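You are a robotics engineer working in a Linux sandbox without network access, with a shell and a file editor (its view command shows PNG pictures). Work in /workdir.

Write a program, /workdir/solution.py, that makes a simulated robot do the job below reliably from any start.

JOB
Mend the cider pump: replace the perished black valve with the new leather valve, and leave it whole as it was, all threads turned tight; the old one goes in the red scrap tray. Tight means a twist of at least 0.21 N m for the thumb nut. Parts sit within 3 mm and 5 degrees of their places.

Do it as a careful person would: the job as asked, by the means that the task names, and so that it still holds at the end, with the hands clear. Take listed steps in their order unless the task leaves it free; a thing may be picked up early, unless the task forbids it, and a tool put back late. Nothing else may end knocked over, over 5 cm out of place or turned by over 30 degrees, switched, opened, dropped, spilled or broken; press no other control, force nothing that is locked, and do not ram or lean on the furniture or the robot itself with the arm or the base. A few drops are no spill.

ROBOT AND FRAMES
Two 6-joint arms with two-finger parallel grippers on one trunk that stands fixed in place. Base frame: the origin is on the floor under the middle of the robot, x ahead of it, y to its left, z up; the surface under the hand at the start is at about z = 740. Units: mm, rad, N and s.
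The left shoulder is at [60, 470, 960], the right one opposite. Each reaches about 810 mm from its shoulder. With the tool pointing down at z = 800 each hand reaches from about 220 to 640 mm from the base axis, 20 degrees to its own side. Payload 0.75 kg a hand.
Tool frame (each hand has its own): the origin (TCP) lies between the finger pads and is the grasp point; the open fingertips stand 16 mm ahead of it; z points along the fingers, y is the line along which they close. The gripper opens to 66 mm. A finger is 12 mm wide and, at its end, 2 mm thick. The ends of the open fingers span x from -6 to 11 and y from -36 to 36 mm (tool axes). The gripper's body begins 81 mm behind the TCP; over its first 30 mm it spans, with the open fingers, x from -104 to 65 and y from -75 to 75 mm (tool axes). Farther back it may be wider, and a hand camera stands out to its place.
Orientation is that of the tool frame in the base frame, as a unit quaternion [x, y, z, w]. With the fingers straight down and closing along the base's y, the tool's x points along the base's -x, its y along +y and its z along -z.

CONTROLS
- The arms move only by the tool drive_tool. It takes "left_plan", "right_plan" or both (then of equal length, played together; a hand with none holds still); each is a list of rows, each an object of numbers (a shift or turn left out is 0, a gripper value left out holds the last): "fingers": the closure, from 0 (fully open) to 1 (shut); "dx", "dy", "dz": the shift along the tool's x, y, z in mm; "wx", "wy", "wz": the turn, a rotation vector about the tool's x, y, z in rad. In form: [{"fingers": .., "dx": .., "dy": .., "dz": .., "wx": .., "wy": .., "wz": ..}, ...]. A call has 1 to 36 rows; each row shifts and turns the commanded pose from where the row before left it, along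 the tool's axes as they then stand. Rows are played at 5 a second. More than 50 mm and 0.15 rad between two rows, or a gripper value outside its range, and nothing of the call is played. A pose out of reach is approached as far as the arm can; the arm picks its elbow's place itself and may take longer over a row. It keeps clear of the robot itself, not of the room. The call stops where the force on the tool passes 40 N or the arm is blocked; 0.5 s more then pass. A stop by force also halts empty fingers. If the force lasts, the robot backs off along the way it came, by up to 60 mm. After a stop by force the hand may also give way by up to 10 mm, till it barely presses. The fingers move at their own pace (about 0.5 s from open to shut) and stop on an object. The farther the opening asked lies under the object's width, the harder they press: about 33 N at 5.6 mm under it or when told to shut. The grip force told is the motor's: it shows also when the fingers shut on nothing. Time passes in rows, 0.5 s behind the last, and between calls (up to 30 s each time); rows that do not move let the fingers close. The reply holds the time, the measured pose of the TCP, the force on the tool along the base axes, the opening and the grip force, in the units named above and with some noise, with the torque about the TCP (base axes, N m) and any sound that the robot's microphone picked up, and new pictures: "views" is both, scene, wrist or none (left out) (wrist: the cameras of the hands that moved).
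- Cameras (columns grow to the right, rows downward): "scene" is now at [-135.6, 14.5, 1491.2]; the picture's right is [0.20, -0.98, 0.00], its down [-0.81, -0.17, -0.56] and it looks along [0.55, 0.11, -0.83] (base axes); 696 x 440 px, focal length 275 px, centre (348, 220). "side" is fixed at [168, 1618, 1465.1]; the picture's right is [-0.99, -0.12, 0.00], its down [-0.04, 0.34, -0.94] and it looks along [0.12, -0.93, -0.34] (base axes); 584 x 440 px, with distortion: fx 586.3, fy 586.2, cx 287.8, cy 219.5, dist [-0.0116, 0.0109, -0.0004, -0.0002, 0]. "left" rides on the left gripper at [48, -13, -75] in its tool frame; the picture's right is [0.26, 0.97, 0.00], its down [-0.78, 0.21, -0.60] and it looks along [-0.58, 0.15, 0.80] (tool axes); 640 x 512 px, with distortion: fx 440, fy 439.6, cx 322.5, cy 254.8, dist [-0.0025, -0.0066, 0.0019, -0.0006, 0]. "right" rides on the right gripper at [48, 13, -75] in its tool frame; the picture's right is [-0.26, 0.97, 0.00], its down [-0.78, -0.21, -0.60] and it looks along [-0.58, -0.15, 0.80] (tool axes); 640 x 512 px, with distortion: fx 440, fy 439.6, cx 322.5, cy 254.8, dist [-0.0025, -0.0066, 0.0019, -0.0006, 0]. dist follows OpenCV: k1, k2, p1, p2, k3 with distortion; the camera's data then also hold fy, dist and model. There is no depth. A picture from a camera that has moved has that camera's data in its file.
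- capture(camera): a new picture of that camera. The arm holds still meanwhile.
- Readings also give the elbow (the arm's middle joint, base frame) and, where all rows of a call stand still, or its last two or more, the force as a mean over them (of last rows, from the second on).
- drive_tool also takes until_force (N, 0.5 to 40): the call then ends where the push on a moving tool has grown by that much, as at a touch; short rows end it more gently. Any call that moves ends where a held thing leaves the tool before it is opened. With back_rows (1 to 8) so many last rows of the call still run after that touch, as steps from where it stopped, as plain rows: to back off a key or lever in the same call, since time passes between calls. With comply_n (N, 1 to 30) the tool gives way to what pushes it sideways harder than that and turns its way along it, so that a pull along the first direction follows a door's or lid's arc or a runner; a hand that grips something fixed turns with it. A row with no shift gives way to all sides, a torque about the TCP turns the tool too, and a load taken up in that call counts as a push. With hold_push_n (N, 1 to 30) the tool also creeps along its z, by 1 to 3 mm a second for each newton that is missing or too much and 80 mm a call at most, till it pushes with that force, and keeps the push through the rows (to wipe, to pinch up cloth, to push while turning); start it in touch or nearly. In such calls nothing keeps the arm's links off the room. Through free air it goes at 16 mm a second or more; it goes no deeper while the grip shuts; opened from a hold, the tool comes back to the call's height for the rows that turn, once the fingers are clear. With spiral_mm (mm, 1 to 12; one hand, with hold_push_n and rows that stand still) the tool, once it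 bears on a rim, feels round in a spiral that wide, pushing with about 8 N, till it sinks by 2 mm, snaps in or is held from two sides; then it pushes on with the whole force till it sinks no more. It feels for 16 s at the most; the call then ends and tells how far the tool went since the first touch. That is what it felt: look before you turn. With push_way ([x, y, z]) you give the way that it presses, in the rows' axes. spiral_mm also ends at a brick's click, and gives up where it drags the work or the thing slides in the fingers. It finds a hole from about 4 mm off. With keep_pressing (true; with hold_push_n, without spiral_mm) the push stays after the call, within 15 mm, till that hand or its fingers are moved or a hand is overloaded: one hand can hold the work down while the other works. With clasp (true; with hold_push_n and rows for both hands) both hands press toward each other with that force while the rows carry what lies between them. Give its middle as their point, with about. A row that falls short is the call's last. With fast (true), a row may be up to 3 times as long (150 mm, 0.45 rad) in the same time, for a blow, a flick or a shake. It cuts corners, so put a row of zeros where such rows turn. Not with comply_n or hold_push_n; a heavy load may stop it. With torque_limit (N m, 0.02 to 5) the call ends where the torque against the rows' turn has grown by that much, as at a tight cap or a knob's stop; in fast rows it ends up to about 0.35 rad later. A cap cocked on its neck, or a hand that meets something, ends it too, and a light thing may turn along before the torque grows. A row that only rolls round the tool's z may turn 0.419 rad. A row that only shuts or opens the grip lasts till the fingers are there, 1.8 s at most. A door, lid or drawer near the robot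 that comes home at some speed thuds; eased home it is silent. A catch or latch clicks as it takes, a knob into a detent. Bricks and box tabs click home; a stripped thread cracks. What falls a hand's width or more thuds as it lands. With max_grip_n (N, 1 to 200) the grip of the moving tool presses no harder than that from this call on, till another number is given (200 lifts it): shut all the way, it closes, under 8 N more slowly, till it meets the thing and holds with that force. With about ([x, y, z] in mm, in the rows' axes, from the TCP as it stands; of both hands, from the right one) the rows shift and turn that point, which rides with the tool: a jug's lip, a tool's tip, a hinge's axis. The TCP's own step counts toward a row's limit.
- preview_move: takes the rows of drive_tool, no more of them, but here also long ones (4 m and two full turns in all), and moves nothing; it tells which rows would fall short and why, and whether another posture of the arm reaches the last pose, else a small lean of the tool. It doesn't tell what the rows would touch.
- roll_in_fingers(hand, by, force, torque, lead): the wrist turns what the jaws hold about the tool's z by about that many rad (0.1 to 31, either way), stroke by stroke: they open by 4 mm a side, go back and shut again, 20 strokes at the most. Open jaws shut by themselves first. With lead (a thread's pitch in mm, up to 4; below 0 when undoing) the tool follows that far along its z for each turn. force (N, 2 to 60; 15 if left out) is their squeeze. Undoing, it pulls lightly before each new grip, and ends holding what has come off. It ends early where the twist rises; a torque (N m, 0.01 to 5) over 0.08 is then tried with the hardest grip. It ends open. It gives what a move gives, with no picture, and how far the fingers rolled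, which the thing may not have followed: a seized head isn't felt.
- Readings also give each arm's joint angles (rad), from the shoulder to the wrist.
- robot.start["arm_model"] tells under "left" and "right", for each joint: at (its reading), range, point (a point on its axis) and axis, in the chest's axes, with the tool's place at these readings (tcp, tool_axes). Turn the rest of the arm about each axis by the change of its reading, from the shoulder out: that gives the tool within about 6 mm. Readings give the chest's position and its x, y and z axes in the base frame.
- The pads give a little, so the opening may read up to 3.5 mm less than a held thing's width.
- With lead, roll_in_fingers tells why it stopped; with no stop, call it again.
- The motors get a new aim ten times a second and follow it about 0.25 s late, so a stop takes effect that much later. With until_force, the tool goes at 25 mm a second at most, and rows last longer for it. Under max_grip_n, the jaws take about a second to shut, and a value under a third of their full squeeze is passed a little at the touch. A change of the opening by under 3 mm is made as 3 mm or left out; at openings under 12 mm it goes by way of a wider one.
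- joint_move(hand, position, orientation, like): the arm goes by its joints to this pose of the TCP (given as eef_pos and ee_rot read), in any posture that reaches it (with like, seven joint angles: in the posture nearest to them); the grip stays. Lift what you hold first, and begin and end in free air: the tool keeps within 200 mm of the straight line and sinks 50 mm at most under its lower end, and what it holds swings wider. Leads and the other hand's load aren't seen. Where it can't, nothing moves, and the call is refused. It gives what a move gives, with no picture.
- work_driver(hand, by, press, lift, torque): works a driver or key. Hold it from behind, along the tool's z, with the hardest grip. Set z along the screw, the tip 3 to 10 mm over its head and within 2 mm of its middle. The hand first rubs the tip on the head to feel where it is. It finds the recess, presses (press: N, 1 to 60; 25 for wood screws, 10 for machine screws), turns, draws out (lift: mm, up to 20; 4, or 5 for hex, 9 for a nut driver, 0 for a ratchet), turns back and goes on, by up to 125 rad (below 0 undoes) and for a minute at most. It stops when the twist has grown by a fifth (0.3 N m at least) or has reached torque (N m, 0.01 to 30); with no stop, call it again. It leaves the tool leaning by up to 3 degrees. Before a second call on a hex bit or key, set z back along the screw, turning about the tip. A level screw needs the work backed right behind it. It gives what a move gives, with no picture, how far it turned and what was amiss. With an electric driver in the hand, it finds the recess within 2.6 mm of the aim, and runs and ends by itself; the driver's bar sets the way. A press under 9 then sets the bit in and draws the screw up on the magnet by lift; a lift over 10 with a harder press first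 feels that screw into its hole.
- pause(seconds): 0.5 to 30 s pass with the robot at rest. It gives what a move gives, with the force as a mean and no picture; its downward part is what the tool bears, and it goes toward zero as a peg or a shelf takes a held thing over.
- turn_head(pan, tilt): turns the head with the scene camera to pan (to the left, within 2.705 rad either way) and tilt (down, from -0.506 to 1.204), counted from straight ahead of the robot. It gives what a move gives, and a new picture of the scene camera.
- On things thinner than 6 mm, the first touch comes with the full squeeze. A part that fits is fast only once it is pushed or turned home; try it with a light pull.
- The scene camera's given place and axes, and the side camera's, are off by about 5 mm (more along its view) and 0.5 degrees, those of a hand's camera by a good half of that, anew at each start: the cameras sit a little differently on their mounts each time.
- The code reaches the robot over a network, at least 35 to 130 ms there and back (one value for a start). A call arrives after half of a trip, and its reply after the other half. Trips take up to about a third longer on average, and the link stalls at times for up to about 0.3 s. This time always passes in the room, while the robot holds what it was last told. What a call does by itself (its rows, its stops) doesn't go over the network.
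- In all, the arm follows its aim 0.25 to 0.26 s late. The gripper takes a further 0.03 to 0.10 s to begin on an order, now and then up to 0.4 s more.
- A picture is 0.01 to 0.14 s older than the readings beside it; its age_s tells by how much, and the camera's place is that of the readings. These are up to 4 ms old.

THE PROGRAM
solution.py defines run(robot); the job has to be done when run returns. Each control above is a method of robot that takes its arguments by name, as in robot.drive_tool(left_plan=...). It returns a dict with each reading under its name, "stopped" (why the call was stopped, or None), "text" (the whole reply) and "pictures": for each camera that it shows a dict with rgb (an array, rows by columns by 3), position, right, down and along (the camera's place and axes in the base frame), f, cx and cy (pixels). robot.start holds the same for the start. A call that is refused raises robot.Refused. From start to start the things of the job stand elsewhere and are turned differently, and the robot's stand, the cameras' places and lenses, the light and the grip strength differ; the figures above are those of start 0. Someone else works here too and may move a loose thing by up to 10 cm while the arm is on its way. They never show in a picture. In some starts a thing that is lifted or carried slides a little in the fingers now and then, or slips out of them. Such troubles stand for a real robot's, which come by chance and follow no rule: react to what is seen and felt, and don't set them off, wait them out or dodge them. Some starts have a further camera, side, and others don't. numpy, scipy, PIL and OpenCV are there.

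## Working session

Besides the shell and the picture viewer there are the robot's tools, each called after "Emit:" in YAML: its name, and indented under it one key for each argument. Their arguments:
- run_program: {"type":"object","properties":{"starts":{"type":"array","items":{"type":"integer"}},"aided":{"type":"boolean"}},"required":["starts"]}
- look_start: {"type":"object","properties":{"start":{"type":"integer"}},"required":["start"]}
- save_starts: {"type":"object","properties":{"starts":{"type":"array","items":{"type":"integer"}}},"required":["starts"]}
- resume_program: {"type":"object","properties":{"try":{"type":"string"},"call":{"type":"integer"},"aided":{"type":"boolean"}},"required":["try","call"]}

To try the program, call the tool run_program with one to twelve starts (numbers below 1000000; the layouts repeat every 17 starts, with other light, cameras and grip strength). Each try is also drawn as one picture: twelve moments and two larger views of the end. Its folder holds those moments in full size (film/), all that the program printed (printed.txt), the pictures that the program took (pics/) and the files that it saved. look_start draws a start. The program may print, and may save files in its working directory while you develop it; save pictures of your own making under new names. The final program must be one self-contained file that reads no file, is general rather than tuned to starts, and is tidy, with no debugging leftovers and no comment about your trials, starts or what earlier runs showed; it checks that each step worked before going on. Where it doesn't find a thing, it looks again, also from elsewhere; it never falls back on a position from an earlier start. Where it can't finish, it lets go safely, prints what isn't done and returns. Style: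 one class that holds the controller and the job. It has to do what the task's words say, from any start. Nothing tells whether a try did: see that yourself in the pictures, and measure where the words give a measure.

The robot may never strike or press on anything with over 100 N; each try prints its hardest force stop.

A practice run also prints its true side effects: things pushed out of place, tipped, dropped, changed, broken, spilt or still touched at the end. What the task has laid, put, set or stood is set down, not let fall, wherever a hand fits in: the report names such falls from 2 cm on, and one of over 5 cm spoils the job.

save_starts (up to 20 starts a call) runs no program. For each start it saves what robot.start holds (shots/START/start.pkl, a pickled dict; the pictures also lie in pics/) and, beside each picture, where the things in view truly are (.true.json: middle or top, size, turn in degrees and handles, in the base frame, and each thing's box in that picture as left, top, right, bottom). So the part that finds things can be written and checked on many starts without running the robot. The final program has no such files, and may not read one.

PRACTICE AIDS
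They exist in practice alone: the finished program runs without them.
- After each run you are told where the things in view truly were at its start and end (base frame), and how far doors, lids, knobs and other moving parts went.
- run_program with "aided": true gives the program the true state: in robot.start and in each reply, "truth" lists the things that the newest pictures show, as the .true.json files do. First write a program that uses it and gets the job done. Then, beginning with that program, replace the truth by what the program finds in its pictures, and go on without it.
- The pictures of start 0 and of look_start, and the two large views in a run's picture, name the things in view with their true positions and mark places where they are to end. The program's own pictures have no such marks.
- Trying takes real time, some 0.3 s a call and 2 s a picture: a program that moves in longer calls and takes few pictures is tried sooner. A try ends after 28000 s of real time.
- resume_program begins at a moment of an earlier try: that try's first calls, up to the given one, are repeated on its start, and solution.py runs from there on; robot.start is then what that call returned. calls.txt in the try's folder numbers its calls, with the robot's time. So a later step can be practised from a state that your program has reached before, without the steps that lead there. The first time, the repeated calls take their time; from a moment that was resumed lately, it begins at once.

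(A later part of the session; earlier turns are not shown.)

```bash
cd /workdir && cp runs/047_start224/solution.py solution.py && md5sum solution.py && cat src/m_core.py src/n_world.py
```

```text
b0bdfae6cf0f26037a7bb70f35887950  solution.py


# ---------------------------------------------------------------- the controller and the job

SIDES, PARTNER = {'left': 1, 'right': -1}, {'left': 'right', 'right': 'left'}
FULL_WIDTH = 66.0
FOOT_SPREAD = np.array([50, 50, 0.5])
TURNS = np.arange(-31, 32) * 0.1
# A detour goes back along the fingers, up, toward the shoulder and aside, and leans the tool outward.
SHORT_DETOURS = [(back, up, inward, 0, 0) for back, up, inward in (
    (0, 0, 0), (50, 0, 0), (0, 50, 0), (0, 15, 60), (70, 60, 0), (0, 75, 70), (0, 140, 0), (0, 130, 130),
    (0, 230, 40))]
WIDE_DETOURS = SHORT_DETOURS + list(product((0,), (25, 90, 170), (0, 80), (-110, 0, 110), (0, 0.4)))
LOOKOUTS = [(x, y) for x in (300, 470) for y in (-360, -60, 60, 360)]
PARKING = [(x, y) for x in range(285, 450, 32) for y in range(-440, 441, 40)]
# How the tool leans toward a fallen part's top, and on which side it has its camera; the best come first.
FALLEN_LEANS = [(-0.74, 1), (-0.6, 1), (-0.45, 1), (-0.85, -1), (-0.3, 1), (-0.6, -1), (-0.15, 1), (0, 1), (-0.3, -1),
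                (0, -1), (0.3, 1), (0.3, -1)]
# How a nut may lie on the head: its tilt, and the heading of its top from the way to the head's middle.
PERCHES = [(0, 0), (np.pi, 0), *product((0.91, np.pi / 2), (0, np.pi))]
BACK_LEANS = (-0.3, -0.55)
STROKE_LEANS = (0.0, 0.04, 0.08, 0.13, 0.19, 0.26, 0.33, 0.4, 0.5, 0.6)
TIGHT, FIRM = 0.33, 0.36


class PumpMender:
    """Controls both arms and does the job.

    A LookupError names a part that is not as expected and has to be looked for; a RuntimeError ends the job."""

    def __init__(self, robot):
        self.robot, self.now = robot, robot.start
        chest = frame(self.now['chest position'], np.array(self.now['chest axes']).T)
        self.arms = {hand: make_arm(self.now['arm_model'][hand], chest) for hand in SIDES}
        self.motors = {hand: Record(aim=self.joints(hand), pivot=self.read(hand)[:3, 3], lag=LAG_MEAN,
                                    doubt=np.diag(LAG_SPREAD ** 2), fixed_at=self.joints(hand), resting=False)
                       for hand in SIDES}
        size = len(ERROR_SPREAD)
        self.slots = {'left': slice(0, size), 'right': slice(size, 2 * size), 'foot': slice(2 * size, None)}
        self.belief = np.zeros(2 * size + 3)
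        self.doubt = np.diag(np.r_[ERROR_SPREAD, ERROR_SPREAD, FOOT_SPREAD] ** 2)
        self.mounts, self.things, self.handled = {hand: self.camera_mount(hand) for hand in SIDES}, {}, set()
        for name, y in (('foot', 0), ('new valve', 330), ('tray', -330)):  # where the search for each begins
            self.note(name, 'table', standing(np.mean(BENCH[0]), y, 0))
        for name, place in SEATS.items():
            self.things.setdefault(name, Record(parent='foot', place=place.copy()))

    # ------------------------------------------------------------ where the hands are

    def read(self, hand):
        return frame(self.now[hand + '_eef_pos'], Rotation.from_quat(self.now[hand + '_ee_rot']).as_matrix())

    def joints(self, hand):
        coarse, fine = np.array(self.now[hand + '_joint angles'])[MOVING], solve(self.arms[hand], self.read(hand))
        return fine if fine is not None and np.abs(fine - coarse).max() < 0.03 else coarse

    def width(self, hand):
        return float(self.now[hand + '_width'])

    def tool_at(self, hand, joints):
        """The best guess of the tool's true pose at these joint readings."""
        read = forward(self.arms[hand], joints)[0]
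        return nudged(read, error_terms(self.arms[hand], joints) @ self.belief[self.slots[hand]], read[:3, 3])

    def tool(self, hand):
        read, terms = self.read(hand), error_terms(self.arms[hand], self.joints(hand))
        return nudged(read, terms @ self.belief[self.slots[hand]], read[:3, 3])

    def joints_for(self, hand, pose):
        """The joint readings at which the tool truly is at the pose; None if it is out of reach."""
        arm = self.arms[hand]
        joints = solve(arm, pose)
        for _ in range(3):
            if joints is not None:
                offset = error_terms(arm, joints) @ self.belief[self.slots[hand]]
                joints = solve(arm, nudged(pose, -offset, pose[:3, 3]))
        return joints

    def learn(self, hand, seen, middle):
        """Takes a fit of the pump's foot into the belief about the hand's offsets and the foot's place."""
        foot, tool, joints = self.pose('foot'), self.tool(hand), self.joints(hand)
        drift = np.zeros(len(self.belief))
        travelled = min(1.0, 0.05 + np.linalg.norm(joints - self.motors[hand].fixed_at))
        drift[self.slots[hand]][-6:], drift[self.slots['foot']] = travelled * ERROR_REST ** 2, (0.05, 0.05, 4e-6)
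        self.doubt, self.motors[hand].fixed_at = self.doubt + np.diag(drift), joints
        pivot = apply(seen.pose, middle)
        slope = np.zeros((6, len(self.belief)))
        slope[:, self.slots[hand]] = -carried(pivot - tool[:3, 3]) @ error_terms(self.arms[hand], joints)
        slope[:, self.slots['foot']] = carried(pivot - foot[:3, 3])[:, [0, 1, 5]]
        noise = 4 * np.linalg.inv(seen.weight)
        surprise = gap(foot, seen.pose, middle)
        if surprise @ np.linalg.solve(slope @ self.doubt @ slope.T + noise, surprise) > 40:
            self.doubt[self.slots['foot'], self.slots['foot']] += np.diag(FOOT_SPREAD ** 2)
        gain = self.doubt @ slope.T @ np.linalg.inv(slope @ self.doubt @ slope.T + noise)
        self.belief = self.belief + gain @ surprise
        self.doubt = self.doubt - gain @ slope @ self.doubt
        x, y, yaw = self.belief[self.slots['foot']]
        self.note('foot', 'table', standing(x, y, TABLE, yaw))

    # ------------------------------------------------------------ driving the joints

    def drive(self, hand, rows, **options):
        """Plays rows that lead to the motors' aim; tells why, if they were stopped short of it."""
        motors = self.motors[hand]
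        motors.resting = False
        for first in range(0, len(rows), 36):
            self.now = self.robot.drive_tool(**{hand + '_plan': rows[first:first + 36]}, **options)
            if self.now['stopped']:
                break
        if not self.now['stopped'] and np.abs(motors.aim - self.joints(hand)).max() > 0.25:
            self.now['stopped'] = 'the arm did not follow'
        if self.now['stopped']:
            motors.aim, motors.pivot = self.joints(hand), self.read(hand)[:3, 3]
            forget(motors, 0, 0.5)
        self.notice_slips()
        return self.now['stopped']

    def send(self, hand, aims, **options):
        """Leads the motors' aim through the joint angles."""
        motors = self.motors[hand]
        poses = [forward(self.arms[hand], joints)[0] for joints in [motors.aim] + list(aims)]
        motors.aim = aims[-1]
        return self.drive(hand, rows_through(between(poses, 49.0, 0.148)), **options)

    def load(self, hand):
        return sum(PARTS[name].weight for name in self.group(hand)[1:])

    def lag_slopes(self, hand, joints, ways, pull=0.0):
        sag, play = lag_terms(self.arms[hand], joints, self.motors[hand].pivot, self.load(hand) + pull)
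        return sag + np.reshape(ways, (-1, 1)) * play

    def aim_for(self, hand, joints, ways, pull=0.0):
        """The aim at which the joints, going in these ways, come to rest at these angles."""
        return joints + self.lag_slopes(hand, joints, ways, pull) @ self.motors[hand].lag

    def note_lag(self, hand, ways, before):
        """Learns the lag from where the joints came to rest after a free move in the given ways."""
        motors, joints = self.motors[hand], self.joints(hand)
        forget(motors, 6, np.exp(-0.03 - np.linalg.norm(joints - before)))
        slopes = self.lag_slopes(hand, joints, ways)
        for joint in np.flatnonzero(ways):
            way, slope = ways[joint], slopes[joint]
            surprise = motors.aim[joint] - joints[joint] - slope @ motors.lag
            if abs(joints[joint] - before[joint]) < 0.0012:
                surprise = way * max(way * surprise + JERK[joint], 0)
            spread = slope @ motors.doubt @ slope + JERK[joint] ** 2
            gain = motors.doubt @ slope / max(spread, surprise ** 2 / 6)
            motors.lag = motors.lag + gain * surprise
            motors.doubt = motors.doubt - np.outer(gain, slope @ motors.doubt)

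    def glide(self, hand, path, pace, free=True, pull=0.0, **options):
        """Leads the joints along the path, taking up their play; only a free move teaches their lag."""
        before = self.joints(hand)
        path = paced(self.arms[hand], [before] + path, pace)
        slack, aims = np.zeros(6), []
        for last, joints in zip([before] + list(path), path):
            slack = np.clip(slack + (joints - last) / 0.002, -1, 1)
            aims.append(self.aim_for(hand, joints, slack, pull))
        stopped = self.send(hand, aims, **options)
        if free and not stopped:
            self.note_lag(hand, np.trunc(slack), before)
        return stopped

    def straight(self, hand, start, goal):
        """The joint path that takes the tool straight to the goal; None if it leaves the arm's reach."""
        path = [self.joints_for(hand, pose) for pose in between([start, goal], 18.0, 0.1)[1:]]
        return None if any(joints is None for joints in path) else path

    def swing(self, hand, start, goal):
        """The joint path to the goal on which all joints turn evenly."""
        first, last = self.joints_for(hand, start), self.joints_for(hand, goal)
        if first is None or last is None:
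            return None
        return list(np.linspace(first, last, int(np.linalg.norm(last - first) / 0.06) + 2)[1:])

    def move(self, hand, goal, pace=12.0):
        """Goes straight to the goal, or as far toward it as the arm reaches."""
        path = [self.joints_for(hand, pose) for pose in between([self.tool(hand), goal], 18.0, 0.1)[1:]]
        return self.glide(hand, list(takewhile(lambda joints: joints is not None, path)) or [self.joints(hand)], pace)

    def edge(self, hand, goal, within, point, pull=None):
        """One small step to the goal with as few joints as will do; with a pull, the hand may meet something."""
        tool, before, scale = self.tool(hand), self.joints(hand), np.repeat(within, (2, 1, 2, 1))
        slopes = carried(tool[:3, :3] @ point) @ forward(self.arms[hand], before)[2]
        step = best_step(slopes / scale[:, None], gap(tool, goal, point) / scale)
        brink = self.aim_for(hand, before, np.sign(step), pull or 0.0)
        if not self.send(hand, [brink + 0.3 * step, brink + step]) and pull is None:
            self.note_lag(hand, np.sign(step), before)

    def settle(self, hand, goal, within, point=(0, 0, 0), tries=8):
        """Edges the tool to the goal: within is how far the point may lie aside and up, and it may tilt and turn."""
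        for _ in range(tries):
            if np.linalg.norm(gap(self.tool(hand), goal, point) / np.repeat(within, (2, 1, 2, 1))) < 1:
                break
            self.edge(hand, goal, within, point)

    def slide(self, name, goal, end, stride=5.0, stray=np.inf):
        """Edges the held part to the height end over the goal, unless it strays that far aside; gives the height.

        Where the part sticks, the hand presses or pulls a little."""
        hand, point = self.holder(name), self.point(name)
        height, stuck = -gap(self.tool(hand), goal, point)[2], 0
        way = np.sign(end - height)
        while way * (end - height) > 1 and stuck < 3:
            step = min(stride, way * (end - height)) + 2 * (stuck > 0)
            self.edge(hand, backed(goal, up=height + way * step), (1, 2, 0.02, PARTS[name].leeway), point,
                      way * 2.0 * max(stuck - 1, 0))
            off = gap(self.tool(hand), goal, point)
            height, before = -off[2], height
            stuck = stuck + 1 if way * (height - before) < 1.2 else max(stuck - 1, 0)
            if np.hypot(*off[:2]) > stray:
                break
        return height

    def relax(self, hand):
        """Takes all push off the joints, so that they neither press nor creep."""
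        self.send(hand, [self.aim_for(hand, self.joints(hand), 0)])

    def swivel(self, hand, point, angle, press=0.0, **options):
        """Turns the tool about the upright through a point of it, pressing down with that force."""
        tool = self.tool(hand)
        path = [self.joints_for(hand, nudged(tool, np.r_[-UP * press * min(0.5, 2 * share), UP * angle * share],
                                             apply(tool, point))) for share in np.arange(1, 9) / 8]
        return self.glide(hand, [joints for joints in path if joints is not None], 14, False, -press, **options)

    def roll(self, hand, angle, before=(), after=(), **options):
        """Rolls the wrist alone, between other rows; anticlockwise, where the tool points down."""
        arm, motors, count = self.arms[hand], self.motors[hand], int(abs(angle) / 0.4) + 1
        motors.aim = motors.aim - (0, 0, 0, 0, 0, angle * arm.axes[5] @ arm.tool[:3, 2])
        return self.drive(hand, [*before, *[{'wz': -angle / count}] * count, *after], **options)

    def jaws(self, hand, width):
        self.drive(hand, [{'fingers': float(np.clip(1 - width / FULL_WIDTH, 0, 1))}])
        return self.width(hand)

    # ------------------------------------------------------------ where the parts are

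    def pose(self, name):
        if name == 'table':
            return np.eye(4)
        if name in SIDES:
            return self.tool(name)
        return self.pose(self.things[name].parent) @ self.things[name].place

    def note(self, name, parent, pose):
        self.things[name] = Record(parent=parent, place=inverse(self.pose(parent)) @ pose)

    def stand(self, name, parent, pose):
        """Notes that a part has come to rest near the pose.

        A nut on the pump is on its rod; the head rests on the barrel, or else on the piston."""
        tilt = min((0.0, *PARTS[name].rests), key=lambda rest: abs(rest - tilt_of(pose)))
        self.note(name, parent, leaned(pose, tilt, PARTS[name].waist if tilt else 0))
        if name == 'tray':
            self.things[name].place[2, 3] = TABLE
        elif name in NUTS and parent == 'foot':
            self.things[name].place = frame((*SEATS[name][:2, 3], min(self.things[name].place[2, 3], ROD_TOP)))
        elif name == 'plunger' and parent == 'foot':
            self.things['head'] = Record(parent=parent, place=SEATS['head'])
        elif name == 'plunger':
            self.things['head'] = Record(parent=name, place=HEAD_ON_PISTON)

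    def fallen(self, name):
        return tilt_of(self.pose(name)) > 0.4

    def middle(self, name):
        return apply(self.pose(name), UP * PARTS[name].top / 2)

    def near_seat(self, name, pose):
        return name in SEATS and np.linalg.norm((pose - self.pose('foot') @ SEATS[name])[:3, 3] / (15, 15, 30)) < 1

    def floor(self, name, points):
< truncated lines 274-287 >
...table', pose)
                raise LookupError(name)

    def group(self, name):
        """The part or hand, with all that rests on it."""
        return [name] + [member for child, thing in self.things.items() if thing.parent == name
                         for member in self.group(child)]

    def holder(self, name):
        return next((hand for hand in SIDES if name in self.group(hand)), None)

    def held(self, hand):
        return (self.group(hand) + [None])[1]

    def scene(self, without=()):
        return [(PARTS[name], self.pose(name)) for name in self.things if name not in without]

    def partner(self, hand, girth):
        """The other arm, as a scene."""
        other = PARTNER[hand]
        return [(limb(self.arms[other], self.joints(other), self.width(other), girth), self.tool(other))]

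    def shape(self, name):
        """The names and solids of what is fitted to a picture together with the part."""
        names = [member for member in self.group(name) if member in (name, 'barrel', 'head', *NUTS)]
        back = inverse(self.pose(name))
        return names, [solid for member in names for solid in placed(PARTS[member].solids, back @ self.pose(member))]

    # ------------------------------------------------------------ looking

    def camera_mount(self, hand):
        picture = self.now['pictures'][hand]
        return calibrate(picture, inverse(self.read(hand)) @ camera_pose(picture), self.width(hand))

    def view(self, hand):
        picture = self.robot.capture(camera=hand)['pictures'][hand]
        view = make_view(picture, self.tool(hand) @ self.mounts[hand])
        mask_fingers(view, self.mounts[hand], self.width(hand))
        view.hiding = [] if self.motors[PARTNER[hand]].resting else self.partner(hand, 1.5)
        return view

    def screens(self, view, name):
        """What may hide the part in the picture."""
        things = self.scene(self.shape(name)[0] + ['dish']) + view.hiding
        return [(thing.solids, pose) for thing, pose in things] + [(ROBOT, np.eye(4))]

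    def match(self, view, name, guesses, prior, reach):
        """The fit near one of the guesses that explains most of the picture; None if it doesn't show the part."""
        solids, others = self.shape(name)[1], self.screens(view, name)
        fits = [fit(view, solids, guess, prior + spin_lock(guess) * (len(PARTS[name].yaws) == 1), others, reach)
                for guess in guesses]
        colour = 0 if self.holder(name) else PARTS[name].colour * (1 if len(guesses) > 1 else 0.4)
        twins = [self.pose(nut)[:3, 3] for nut in NUTS if name in NUTS and nut != name]
        fits = [seen for seen in fits if seen.quality >= PARTS[name].quality
                and (seen.colour >= colour or tilt_of(seen.pose) > 2.5 and seen.quality > 0.7)
                and seen.count >= (90 if name == 'foot' else 18)
                and all(np.linalg.norm(seen.pose[:3, 3] - twin) > 24 for twin in twins)]
        return max(fits, default=None, key=lambda seen: (seen.quality - 0.45) * seen.count * (1 + seen.colour)
                   * np.exp(-(seen.rise / 20) ** 2))

    def discover(self, view, name, area=BENCH):
        """Searches an area of the table for a part and notes it, if it is there; a handled one may have fallen."""
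        solids, eye, handled, guesses = self.shape(name)[1], view.pose[:3, 3], name in self.handled, []
        for tilt in (0.0, *PARTS[name].rests * handled):
            poses = resting_poses(name, tilt, 13 if name in TALL or np.ptp(area[0]) < 50 else 7)
            places = scan(view, solids, poses, area, partial(self.floor, name))
            rays = np.reshape([apply(place, UP * PARTS[name].top / 2) - eye for place in places], (-1, 3))
            guesses += list(compress(places, cast(self.screens(view, name), eye, rays)[0] > 1))[:4]
        seen = self.match(view, name, guesses, firmness(25, 20, 0.04 if handled else 0.08, 0.2), 24)
        if seen is None or abs(apply(seen.pose, PARTS[name].skin)[:, 2].min() - TABLE) > 50:
            return False
        pose = min(seen.pose @ ALIKE.get(name, [np.eye(4)]), key=lambda pose: np.linalg.norm(pose - self.pose(name)))
        if name == 'foot':
            self.belief[self.slots['foot']], pose[2, 3] = (*pose[:2, 3], heading(pose[:3, 0])), TABLE
            self.doubt[self.slots['foot'], self.slots['foot']] += np.diag(FOOT_SPREAD ** 2)
        self.stand(name, 'foot' if self.near_seat(name, pose) else 'table', pose)
        return True

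    def fix(self, hand, view):
        """Learns from the picture how the hand stands to the pump; tells whether it shows the pump."""
        for reach in (21, 75):
            seen = self.match(view, 'foot', [self.pose('foot')], firmness(25, 25, 0.1, 0.1), reach)
            if seen is not None:
                self.learn(hand, seen, middle_of(self.shape('foot')[1]))
                view.pose = self.pose('foot') @ inverse(seen.pose) @ view.pose
                return True
        return False

    def sight(self, hand, name):
        """Looks at a part that is not in the hand and notes where it stands; gives the view."""
        view, parent = self.view(hand), self.things[name].parent
        if name in self.group('foot') and not self.fix(hand, view) and name not in TALL:
            raise LookupError('foot')
        if name == 'foot':
            return view
        close = firmness(3, 1, 0.005, 0.1) if parent == 'foot' else firmness(15, 8, 0.02, 0.1)
        for prior, reach in ((close, 27), (firmness(15, 12, 0.04, 0.1), 90)):
            seen = self.match(view, name, [self.pose(name)], prior, reach)
            if seen is not None:
                if name not in NUTS or parent != 'foot':
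                    self.stand(name, parent, seen.pose)
                return view
        raise LookupError(name)

    def holds(self, hand, name):
        least, most = PARTS[name].widths
        return least < self.width(hand) < (FULL_WIDTH - 5 if self.fallen(name) else most)

    def check_hold(self, hand, name):
        """Notes how the part sits in the fingers; gives how far it has slid down in them."""
        pose = self.pose(name)
        guesses = [backed(pose, up=-drop) for drop in ((0, 12, 24) if name == 'barrel' else (0,))]
        seen = self.match(self.view(hand), name, guesses, firmness(2.5, 4, 0.02, 0.001), 30)
        if seen is not None:
            self.note(name, hand, seen.pose)
        return pose[2, 3] - self.pose(name)[2, 3]

    def facing(self, hand, target, way, lean, distance):
        """The tool's pose at which its camera sees the target between the jaws."""
        axes, mount = aimed(way, lean), self.mounts[hand]
        return frame(target - axes @ (mount[:3, :3] @ unit((0, -0.08, 1)) * distance + mount[:3, 3]), axes)

    def open_up(self, hand):
        if self.width(hand) < FULL_WIDTH - 3:
            self.jaws(hand, FULL_WIDTH)

    def gaze(self, hand, target, distance, leans=(0.0, 0.25, 0.5)):
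        """Brings the camera of an empty hand to that distance from the target, if it can; best, past the trunk."""
        self.open_up(hand)
        radial, rim = heading(target - self.arms[hand].shoulder), (max(target[0] - 30, BENCH[0][0]), target[1], TABLE)
        tools = [self.facing(hand, target, share * radial, lean, distance)
                 for lean, share in product(leans + BACK_LEANS if target[0] < 320 else leans, (0.5, 0, 1))]
        for tool in sorted(tools, key=lambda tool: behind_trunk(apply(tool, self.mounts[hand][:3, 3]), rim)):
            if self.merit(hand, [tool], self.outside(hand), self.scene()) > 0.95:
                with suppress(RuntimeError):
                    self.travel(hand, tool)
                    return True
        return False

    def seek(self, name):
        """Looks over the table, beginning where the part was last thought to be, till it is found."""
        last = self.pose(name)[:2, 3]
        spots = sorted(LOOKOUTS, key=lambda spot: np.linalg.norm(spot - last))
        for distance, (x, y) in product((450, 370), [last] + spots):
            hand = 'left' if y >= 0 else 'right'
            looking = self.gaze(hand, np.array([x, y, TABLE + 50]), distance)
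            if looking and self.discover(self.view(hand), name) and self.confirm(name):
                return
        raise RuntimeError(f'I cannot find the {name}')

    def close_in(self, name):
        """Brings the camera of the hand on the part's side over it; gives that hand."""
        hand = 'left' if self.middle(name)[1] >= 0 else 'right'
        self.gaze(hand, self.middle(name), 330 if name in ('foot', *TALL) else 280)
        return hand

    def confirm(self, name):
        """Tells whether a near look shows the part about where it is thought to be; a nearer one, which way up."""
        hand = self.close_in(name)
        if name in self.handled and self.things[name].parent == 'table' and not self.stays_upright(name):
            if not self.discover(self.view(hand), name, self.middle(name)[:2, None] + (-90, 90)):
                return False
            self.gaze(hand, self.middle(name), 165 + PARTS[name].top, (0.35, 0.15, 0))
            return self.discover(self.view(hand), name, self.middle(name)[:2, None] + (-20, 20))
        try:
            self.sight(hand, name)
        except LookupError:
            return False
        return True

    def lies_on_head(self, name):
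        """Looks whether a nut that was last near its rod has fallen onto the head; if so, notes it there as loose."""
        seat = self.pose('foot') @ SEATS[name]
        if np.linalg.norm((self.pose(name) - seat)[:2, 3]) > 60:
            return False
        hand = 'left' if seat[1, 3] >= 0 else 'right'
        self.gaze(hand, seat[:3, 3], 260)
        view, inward = self.sight(hand, 'foot'), heading(-SEATS[name][:3, 3])
        seat = self.pose('foot') @ SEATS[name] @ standing(0, 0, 0, inward)
        guesses = [backed(seat, up=4)] + [seat @ frame((17, 0, 0)) @ lying(name, *perch) for perch in PERCHES]
        seen = self.match(view, name, guesses, firmness(6, 4, 0.15, 0.3), 24)
        if seen is None or seen.quality < 0.72 or seen.colour < 0.3 or np.hypot(*gap(seat, seen.pose, UP * 12)[:2]) < 9:
            return False
        self.stand(name, 'table', seen.pose)
        return True

    def locate(self, name):
        """Makes sure where a part is, and first the pump, if it should be on that; a fallen part is stood up."""
        if name in self.group('foot')[1:]:
            self.locate('foot')
        perched = name in NUTS and self.lies_on_head(name)
        if not perched and not self.confirm(name):
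            self.seek(name)
        if perched or self.fallen(name) and not (name == 'old valve' and self.in_tray(name)):
            self.stand_up(name)
            raise LookupError(name)

    def watch_out(self, name):
        """Looks where the tall parts on the table stand by now, before a hand reaches past them for the part."""
        for other in sorted(TALL, key=lambda other: other == name):
            if self.things[other].parent == 'table':
                self.locate(other)

    def vantages(self, hand, name):
        """The two poses from which the hand best sees where the part in the other hand is; the nearer one first."""
        self.open_up(hand)
        pose, points, tools, gains = self.pose(name), self.outside(hand), [], []
        target = np.r_[pose[:2, 3], np.clip(pose[2, 3], TABLE + 70, TABLE + 150)]
        scene, spots = self.scene() + self.partner(hand, 50), apply(pose, PARTS[name].skin)
        hiding = [(thing.solids, place) for thing, place in self.scene(self.group(name)) + self.partner(hand, 1.5)]
        for way, lean in product(np.arange(-11, 12) * 0.22, (0.0, 0.22, 0.45)):
            for distance in (255, 300, 350, 420):
                tool = self.facing(hand, target, way, lean, distance)
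                eye = apply(tool, self.mounts[hand][:3, 3])
                if eye[0] < 540 and self.merit(hand, [tool], points, scene) > 0.75:
                    shown, ray = np.mean(cast(hiding, eye, spots - eye)[0] > 1), unit(target - eye)
                    gains.append((1000 * shown / distance) ** 2 * (np.eye(3) - np.outer(ray, ray)))
                    tools.append(tool)
                    break
        if not tools:
            raise RuntimeError(f'the {hand} hand cannot watch the {name}')
        gains, tools = np.array(gains), np.array(tools)
        doubts = np.linalg.inv(np.eye(3) / 4 + gains[:, None] + gains)
        away = np.linalg.norm(tools[:, :3, 3] - self.tool(hand)[:3, 3], axis=1)
        apart = np.linalg.norm(tools[:, None, :3, 3] - tools[:, :3, 3], axis=2)
        costs = np.log(doubts[..., 0, 0] + doubts[..., 1, 1]) + (away[:, None] + apart) / 800
        return tools[list(np.unravel_index(costs.argmin(), costs.shape))]

    def inspect(self, name):
        """Notes how a part truly hangs over the pump; but for a nut, the other hand looks at it from two sides."""
        hand, shown = self.holder(name), 0
        watcher = hand if name in NUTS else PARTNER[hand]
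        prior = firmness(3, 3, 0.025, 0.08)
        for tool in [self.tool(hand)] if watcher == hand else self.vantages(watcher, name):
            if np.linalg.norm(tool - self.tool(watcher)) > 15:
                self.follow(watcher, tool)
            seen = self.match(self.sight(watcher, 'foot'), name, [self.pose(name)], prior, 24)
            if seen is not None:
                self.note(name, hand, seen.pose)
                prior, shown = seen.weight / 9, shown + 1
        if not shown:
            raise LookupError(name)

    def rise(self, hand, name):
        """How high the hand sees the part's lower rim over its seat; of the plunger, the head counts."""
        member = 'head' if name == 'plunger' else name
        view = self.sight(hand, 'foot')
        seat = self.pose('foot') @ SEATS[member]
        guesses = [seat, backed(seat, up=12)] if member == 'head' else [self.pose(name)]
        seen = self.match(view, member, guesses, firmness(1.2, 6, 0.03, 0.03), 24)
        if seen is None and member == 'head':
            return np.inf
        offset = inverse(seat) @ (self.pose(name) if seen is None else seen.pose)
        return offset[2, 3] + PARTS[member].radius * np.linalg.norm(offset[2, :2])

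    def is_home(self, hand, name):
        """Looks whether a part that has been let go sits in its seat."""
        if name == 'plunger':
            return self.rise(hand, name) < 7
        self.sight(hand, name)
        return np.linalg.norm(self.things[name].place[:3, 3] - SEATS[name][:3, 3]) < 3.6

    def in_tray(self, name):
        return np.abs(apply(inverse(self.pose('tray')), self.middle(name))[:2]).max() < 40

    def is_scrapped(self, name):
        """Looks where the tray is, and whether the part lies well inside it."""
        self.seek('tray')
        if self.things[name].parent != 'foot':
            self.locate(name)
        return self.in_tray(name)
```

```bash
cd /workdir && cat src/o_plan.py
```

```text
    # ------------------------------------------------------------ finding room

    def outside(self, hand):
        """Points, in the tool's axes, all over the hand and what it holds."""
        back = inverse(self.tool(hand))
        return np.vstack([hand_skin(self.width(hand))] + [apply(back @ self.pose(name), PARTS[name].skin)
                                                          for name in self.group(hand)[1:]])

    def merit(self, hand, tools, points, scene):
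        """From 1 down, how well the arm reaches all the poses and how much room it has there."""
        arm, worst, postures = self.arms[hand], 1.0, []
        for tool in tools:
            postures.append(self.joints_for(hand, tool))
            worst = min(worst, ease(arm, postures[-1]) / (0.3 if tool is tools[0] else 0.12))
            if worst < 0.2:
                return worst
        for tool, joints in zip(tools, postures):
            worst = min(worst, room(arm, joints, tool, points, scene))
            if worst < 0.2:
                break
        return worst

    def merits(self, hand, name, tools, share=1.0):
        """The merit and the joints of each pose for gripping the part or letting go; the wrist stays off the back.

        The hand must be able to draw back by that share of the part's standoff."""
        thing = PARTS[name]
        points, scene = hand_skin(thing.opening, tips=False), self.scene(self.group(name))
        weight = thing.weight + PARTS['head'].weight * (name == 'plunger')
        merits = [-1.0 if tool[0, 2] < -0.15 and tool[0, 3] - 230 * tool[0, 2] > 490 else
                  self.merit(hand, [tool, backed(tool, up=thing.lift), backed(tool, share * thing.standoff)],
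                             points, scene) for tool in tools]
        postures = [self.joints_for(hand, tool) if merit > 0 else np.zeros(6) for tool, merit in zip(tools, merits)]
        if weight:
            merits = np.minimum(merits, [reserve(self.arms[hand], joints, weight) for joints in postures])
        return np.array(merits), np.array(postures)

    def stays_upright(self, name):
        return name in TALL and not self.fallen(name)

    def strain(self, name, first, last):
        """What it costs in merit to carry the part from one posture to another."""
        change = np.abs(last - first).max(-1)
        return 0.03 * change + (change > 1.9) * self.stays_upright(name)

    def best_turn(self, name, parent, place, turns):
        """The turn of its place at which the held part is best set down, and the merit of that.

        A part that is not yet upright must lie so that the hand can take it again, leaning the other way."""
        hand, places = self.holder(name), [nudged(place, np.r_[0, 0, 0, UP * angle], place[:3, 3]) for angle in turns]
        tools = [self.goal(name, parent, option) for option in places]
        merits, postures = self.merits(hand, name, tools, 0.75)
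        if tilt_of(place) > 1.25:
            again = [aimed(heading(tool[:3, 1]) - np.pi / 2, 0.55 * np.sign(tool[2, 0])) for tool in tools]
            merits = np.minimum(merits, self.merits(hand, name, [frame(tools[0][:3, 3], axes) for axes in again])[0])
        merits = merits - self.strain(name, self.joints(hand), postures)
        return places[safest(merits)], merits.max()

    def passable(self, hand, path, ends, points, scene):
        """Whether the path keeps room enough, but for what it lacks close to its ends (pairs of place and room)."""
        arm, lean, steady = self.arms[hand], self.tool(hand)[2, :3], self.stays_upright(self.held(hand))
        if path is None or np.abs(np.diff(path, axis=0)).max(initial=0) > 0.4:
            return False
        for joints in path[2::4] + path[::4] + path[1::2]:
            tool = self.tool_at(hand, joints)
            needed = min([1.8] + [slack - 0.3 + np.linalg.norm(tool[:3, 3] - place) / 45 for place, slack in ends])
            tilted = steady and np.linalg.norm(tool[2, :3] - lean) > 0.15
            if ease(arm, joints) < 0.02 or tilted or room(arm, joints, tool, points, scene) < needed:
                return False
        return True

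    def route(self, hand, goal):
        """A clear way to the goal as joint paths: drawing back, crossing over, and coming in."""
        start, points = self.tool(hand), self.outside(hand)
        scene = self.scene(self.group(hand)) + self.partner(hand, 40)
        ends = [(tool[:3, 3], room(self.arms[hand], self.joints(hand), tool, points, scene)) for tool in (start, goal)]
        for detours in (SHORT_DETOURS, WIDE_DETOURS):
            ways = [[(start, [], 0)], [(goal, [], 0)]]
            for (found, end), (back, up, inward, aside, lean) in product(zip(ways, (start, goal)), detours[1:]):
                way = heading(self.arms[hand].shoulder - end[:3, 3])
                via, sideways = backed(end, back, up), level(way + np.pi / 2)
                via = nudged(via, np.r_[level(way) * inward + sideways * aside, sideways * lean], via[:3, 3])
                leg = self.straight(hand, start, via) if end is start else self.straight(hand, via, goal)
                if self.passable(hand, leg, ends, points, scene):
                    found.append((via, leg, back + up + inward + abs(aside) + 200 * lean))
            pairs = sorted(product(*ways), key=lambda pair: pair[0][2] + pair[1][2])
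            for ((first, leaving, _), (last, coming, _)), crossing in product(pairs, (self.straight, self.swing)):
                across = crossing(hand, first, last)
                if self.passable(hand, across, ends, points, scene):
                    return leaving, across, coming
        raise RuntimeError(f'I find no clear way for the {hand} hand')

    def travel(self, hand, goal):
        self.make_way(hand)
        self.follow(hand, goal)

    def make_way(self, hand):
        """Rests the other hand; but first this one, if it bars the way."""
        try:
            self.rest(PARTNER[hand])
        except RuntimeError:
            self.rest(hand)
            self.rest(PARTNER[hand])

    def follow(self, hand, goal):
        paces = (14, 22, 14) if self.held(hand) in TALL else (22, 38, 22)
        for path, pace in zip(self.route(hand, goal), paces):
            if path and self.glide(hand, path, pace):
                raise LookupError('foot')

    def rest(self, hand):
        """Takes the hand out of the way, high up on its own side."""
        if not self.motors[hand].resting:
            self.follow(hand, frame((300, 380 * SIDES[hand], 1060), DOWN))
            self.motors[hand].resting = True

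    def parking(self, name):
        """Free places on the table for the part, the handiest first; the head may overhang the nuts and the dish."""
        here, scene, places = self.pose(name)[:2, 3], self.scene(self.group(name)), []
        if self.fallen(name):
            here = np.array([310, 340 * np.sign(here[1])])
        sizes = [PARTS['head' if name == 'plunger' and other not in (*NUTS, 'dish') else name].radius
                 for other in self.things if other not in self.group(name)]
        for x, y in PARKING:
            spot = np.array([[x, y, TABLE + 3], [x, y, TABLE + 20]])
            free = min(distance(thing.solids, pose, spot).min() - size for (thing, pose), size in zip(scene, sizes))
            cost = np.linalg.norm(spot[0, :2] - here) + 3 * max(0, 70 - free) + 2 * max(0, 180 - abs(y))
            if name in TALL:
                cost += sum(8 * max(0, 230 - np.linalg.norm(spot[0, :2] - self.pose(site)[:2, 3] + (60, 0)))
                            for site in ('foot', 'dish', 'tray')) + 5 * max(0, 240 - abs(y))
            elif name in NUTS:
                cost -= 1.5 * x
            if free > 25:
                places.append((cost, x, y))
        return [standing(x, y, TABLE) for _, x, y in sorted(places)]

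    def grip_for(self, name, targets, hands, keep_yaw=False, leans=None):
        """The hand and hold that take the part from where it stands to the first target that serves."""
        source, best, tables = self.pose(name), Record(merit=0.45, hand=None), {}
        for target, lean, hand in product(targets, leans or PARTS[name].leans, hands):
            holds = [grasp(name, way, lean) for way in TURNS]
            if (hand, lean) not in tables:
                tables[hand, lean] = self.merits(hand, name, [source @ hold for hold in holds])
            here, first = tables[hand, lean]
            if here.max() <= best.merit:
                continue
            there, last = self.merits(hand, name, [target @ hold for hold in holds])
            merits = np.minimum(here[:, None], there) - self.strain(name, first[:, None], last)
            merits = merits.diagonal() if keep_yaw else merits.max(1)
            if merits.max() > best.merit:
                best = Record(merit=merits.max() + 0.05, hand=hand, hold=holds[safest(merits)], target=target)
            if best.merit > 0.85:
                break
        return best if best.hand else None

    def grip_for_fallen(self, name):
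        """The hand and hold across a fallen part's axis that leave the wrist most room to turn it up."""
        source, tilt = self.pose(name), tilt_of(self.pose(name))
        ways = [heading(-source[2, :3])] if 0.4 < tilt < 3 else TURNS
        for enough, (lean, side), hand in product((0.7, 0.35), FALLEN_LEANS, self.own_hands(name)):
            tools = [source @ grasp(name, way + np.pi * (side < 0), side * (tilt + lean), PARTS[name].waist)
                     for way in ways]
            low = apply(tools[0], FINGER_SKIN)[:, 2].min() - apply(source, PARTS[name].skin)[:, 2].min()
            tools = [backed(tool, max(6 - PARTS[name].pad[2], (3.5 - low) / np.cos(lean))) for tool in tools]
            merits = self.merits(hand, name, tools)[0]
            if merits.max() > enough:
                return Record(hand=hand, hold=inverse(source) @ tools[safest(merits)], merit=merits.max())
        raise RuntimeError(f'I cannot get at the fallen {name}')

    def own_hands(self, name):
        """Both hands, the one on the part's side first."""
        aside = self.pose(name)[1, 3] - (self.pose('foot')[1, 3] if name in NUTS else 0)
        return sorted(SIDES, key=lambda hand: -SIDES[hand] * aside)

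    def turning(self, name, hands, arcs):
        """The best strokes for a nut, by rolling an upright wrist or in true arcs about the rod; None if none."""
        seat, scene = self.pose('foot') @ SEATS[name], self.scene([name])
        points, best = hand_skin(PARTS[name].opening, tips=False), None
        longest = 1.1 if arcs else 1.3
        for lean, hand in product(STROKE_LEANS if arcs else STROKE_LEANS[:3], hands):
            bonus = -8 * lean - 0.15 * hands.index(hand)
            radial = heading(-apply(inverse(seat), self.arms[hand].shoulder))
            for slant in (0.0,) if arcs or not lean else (0.0, -0.35, 0.35, -0.7, 0.7):
                if best and best.score > longest + bonus - 0.01:
                    break
                base = grasp(name, radial + slant, lean)
                first, count = longest_run([
                    ease(self.arms[hand], self.joints_for(hand, backed(tool, PARTS[name].standoff, 7))) > 0.05
                    and self.merit(hand, [tool, backed(tool, up=7)], points, scene) > 0.8
                    for tool in (seat @ turned(base, way, arcs) for way in TURNS)])
                span = min(0.1 * (count - 1), longest)
                if span > 0.55 and (not best or span + bonus > best.score):
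                    best = Record(score=span + bonus, hand=hand, span=span, lean=lean, arcs=arcs,
                                  hold=turned(base, TURNS[first] + 0.05 * (count - 1), arcs))
        return best

    def strokes_for(self, name, rolls=True):
        hands = self.own_hands(name)
        strokes = rolls and self.turning(name, hands, False) or self.turning(name, hands, True)
        if strokes is None:
            raise RuntimeError(f'neither hand can turn the {name}')
        return strokes
```

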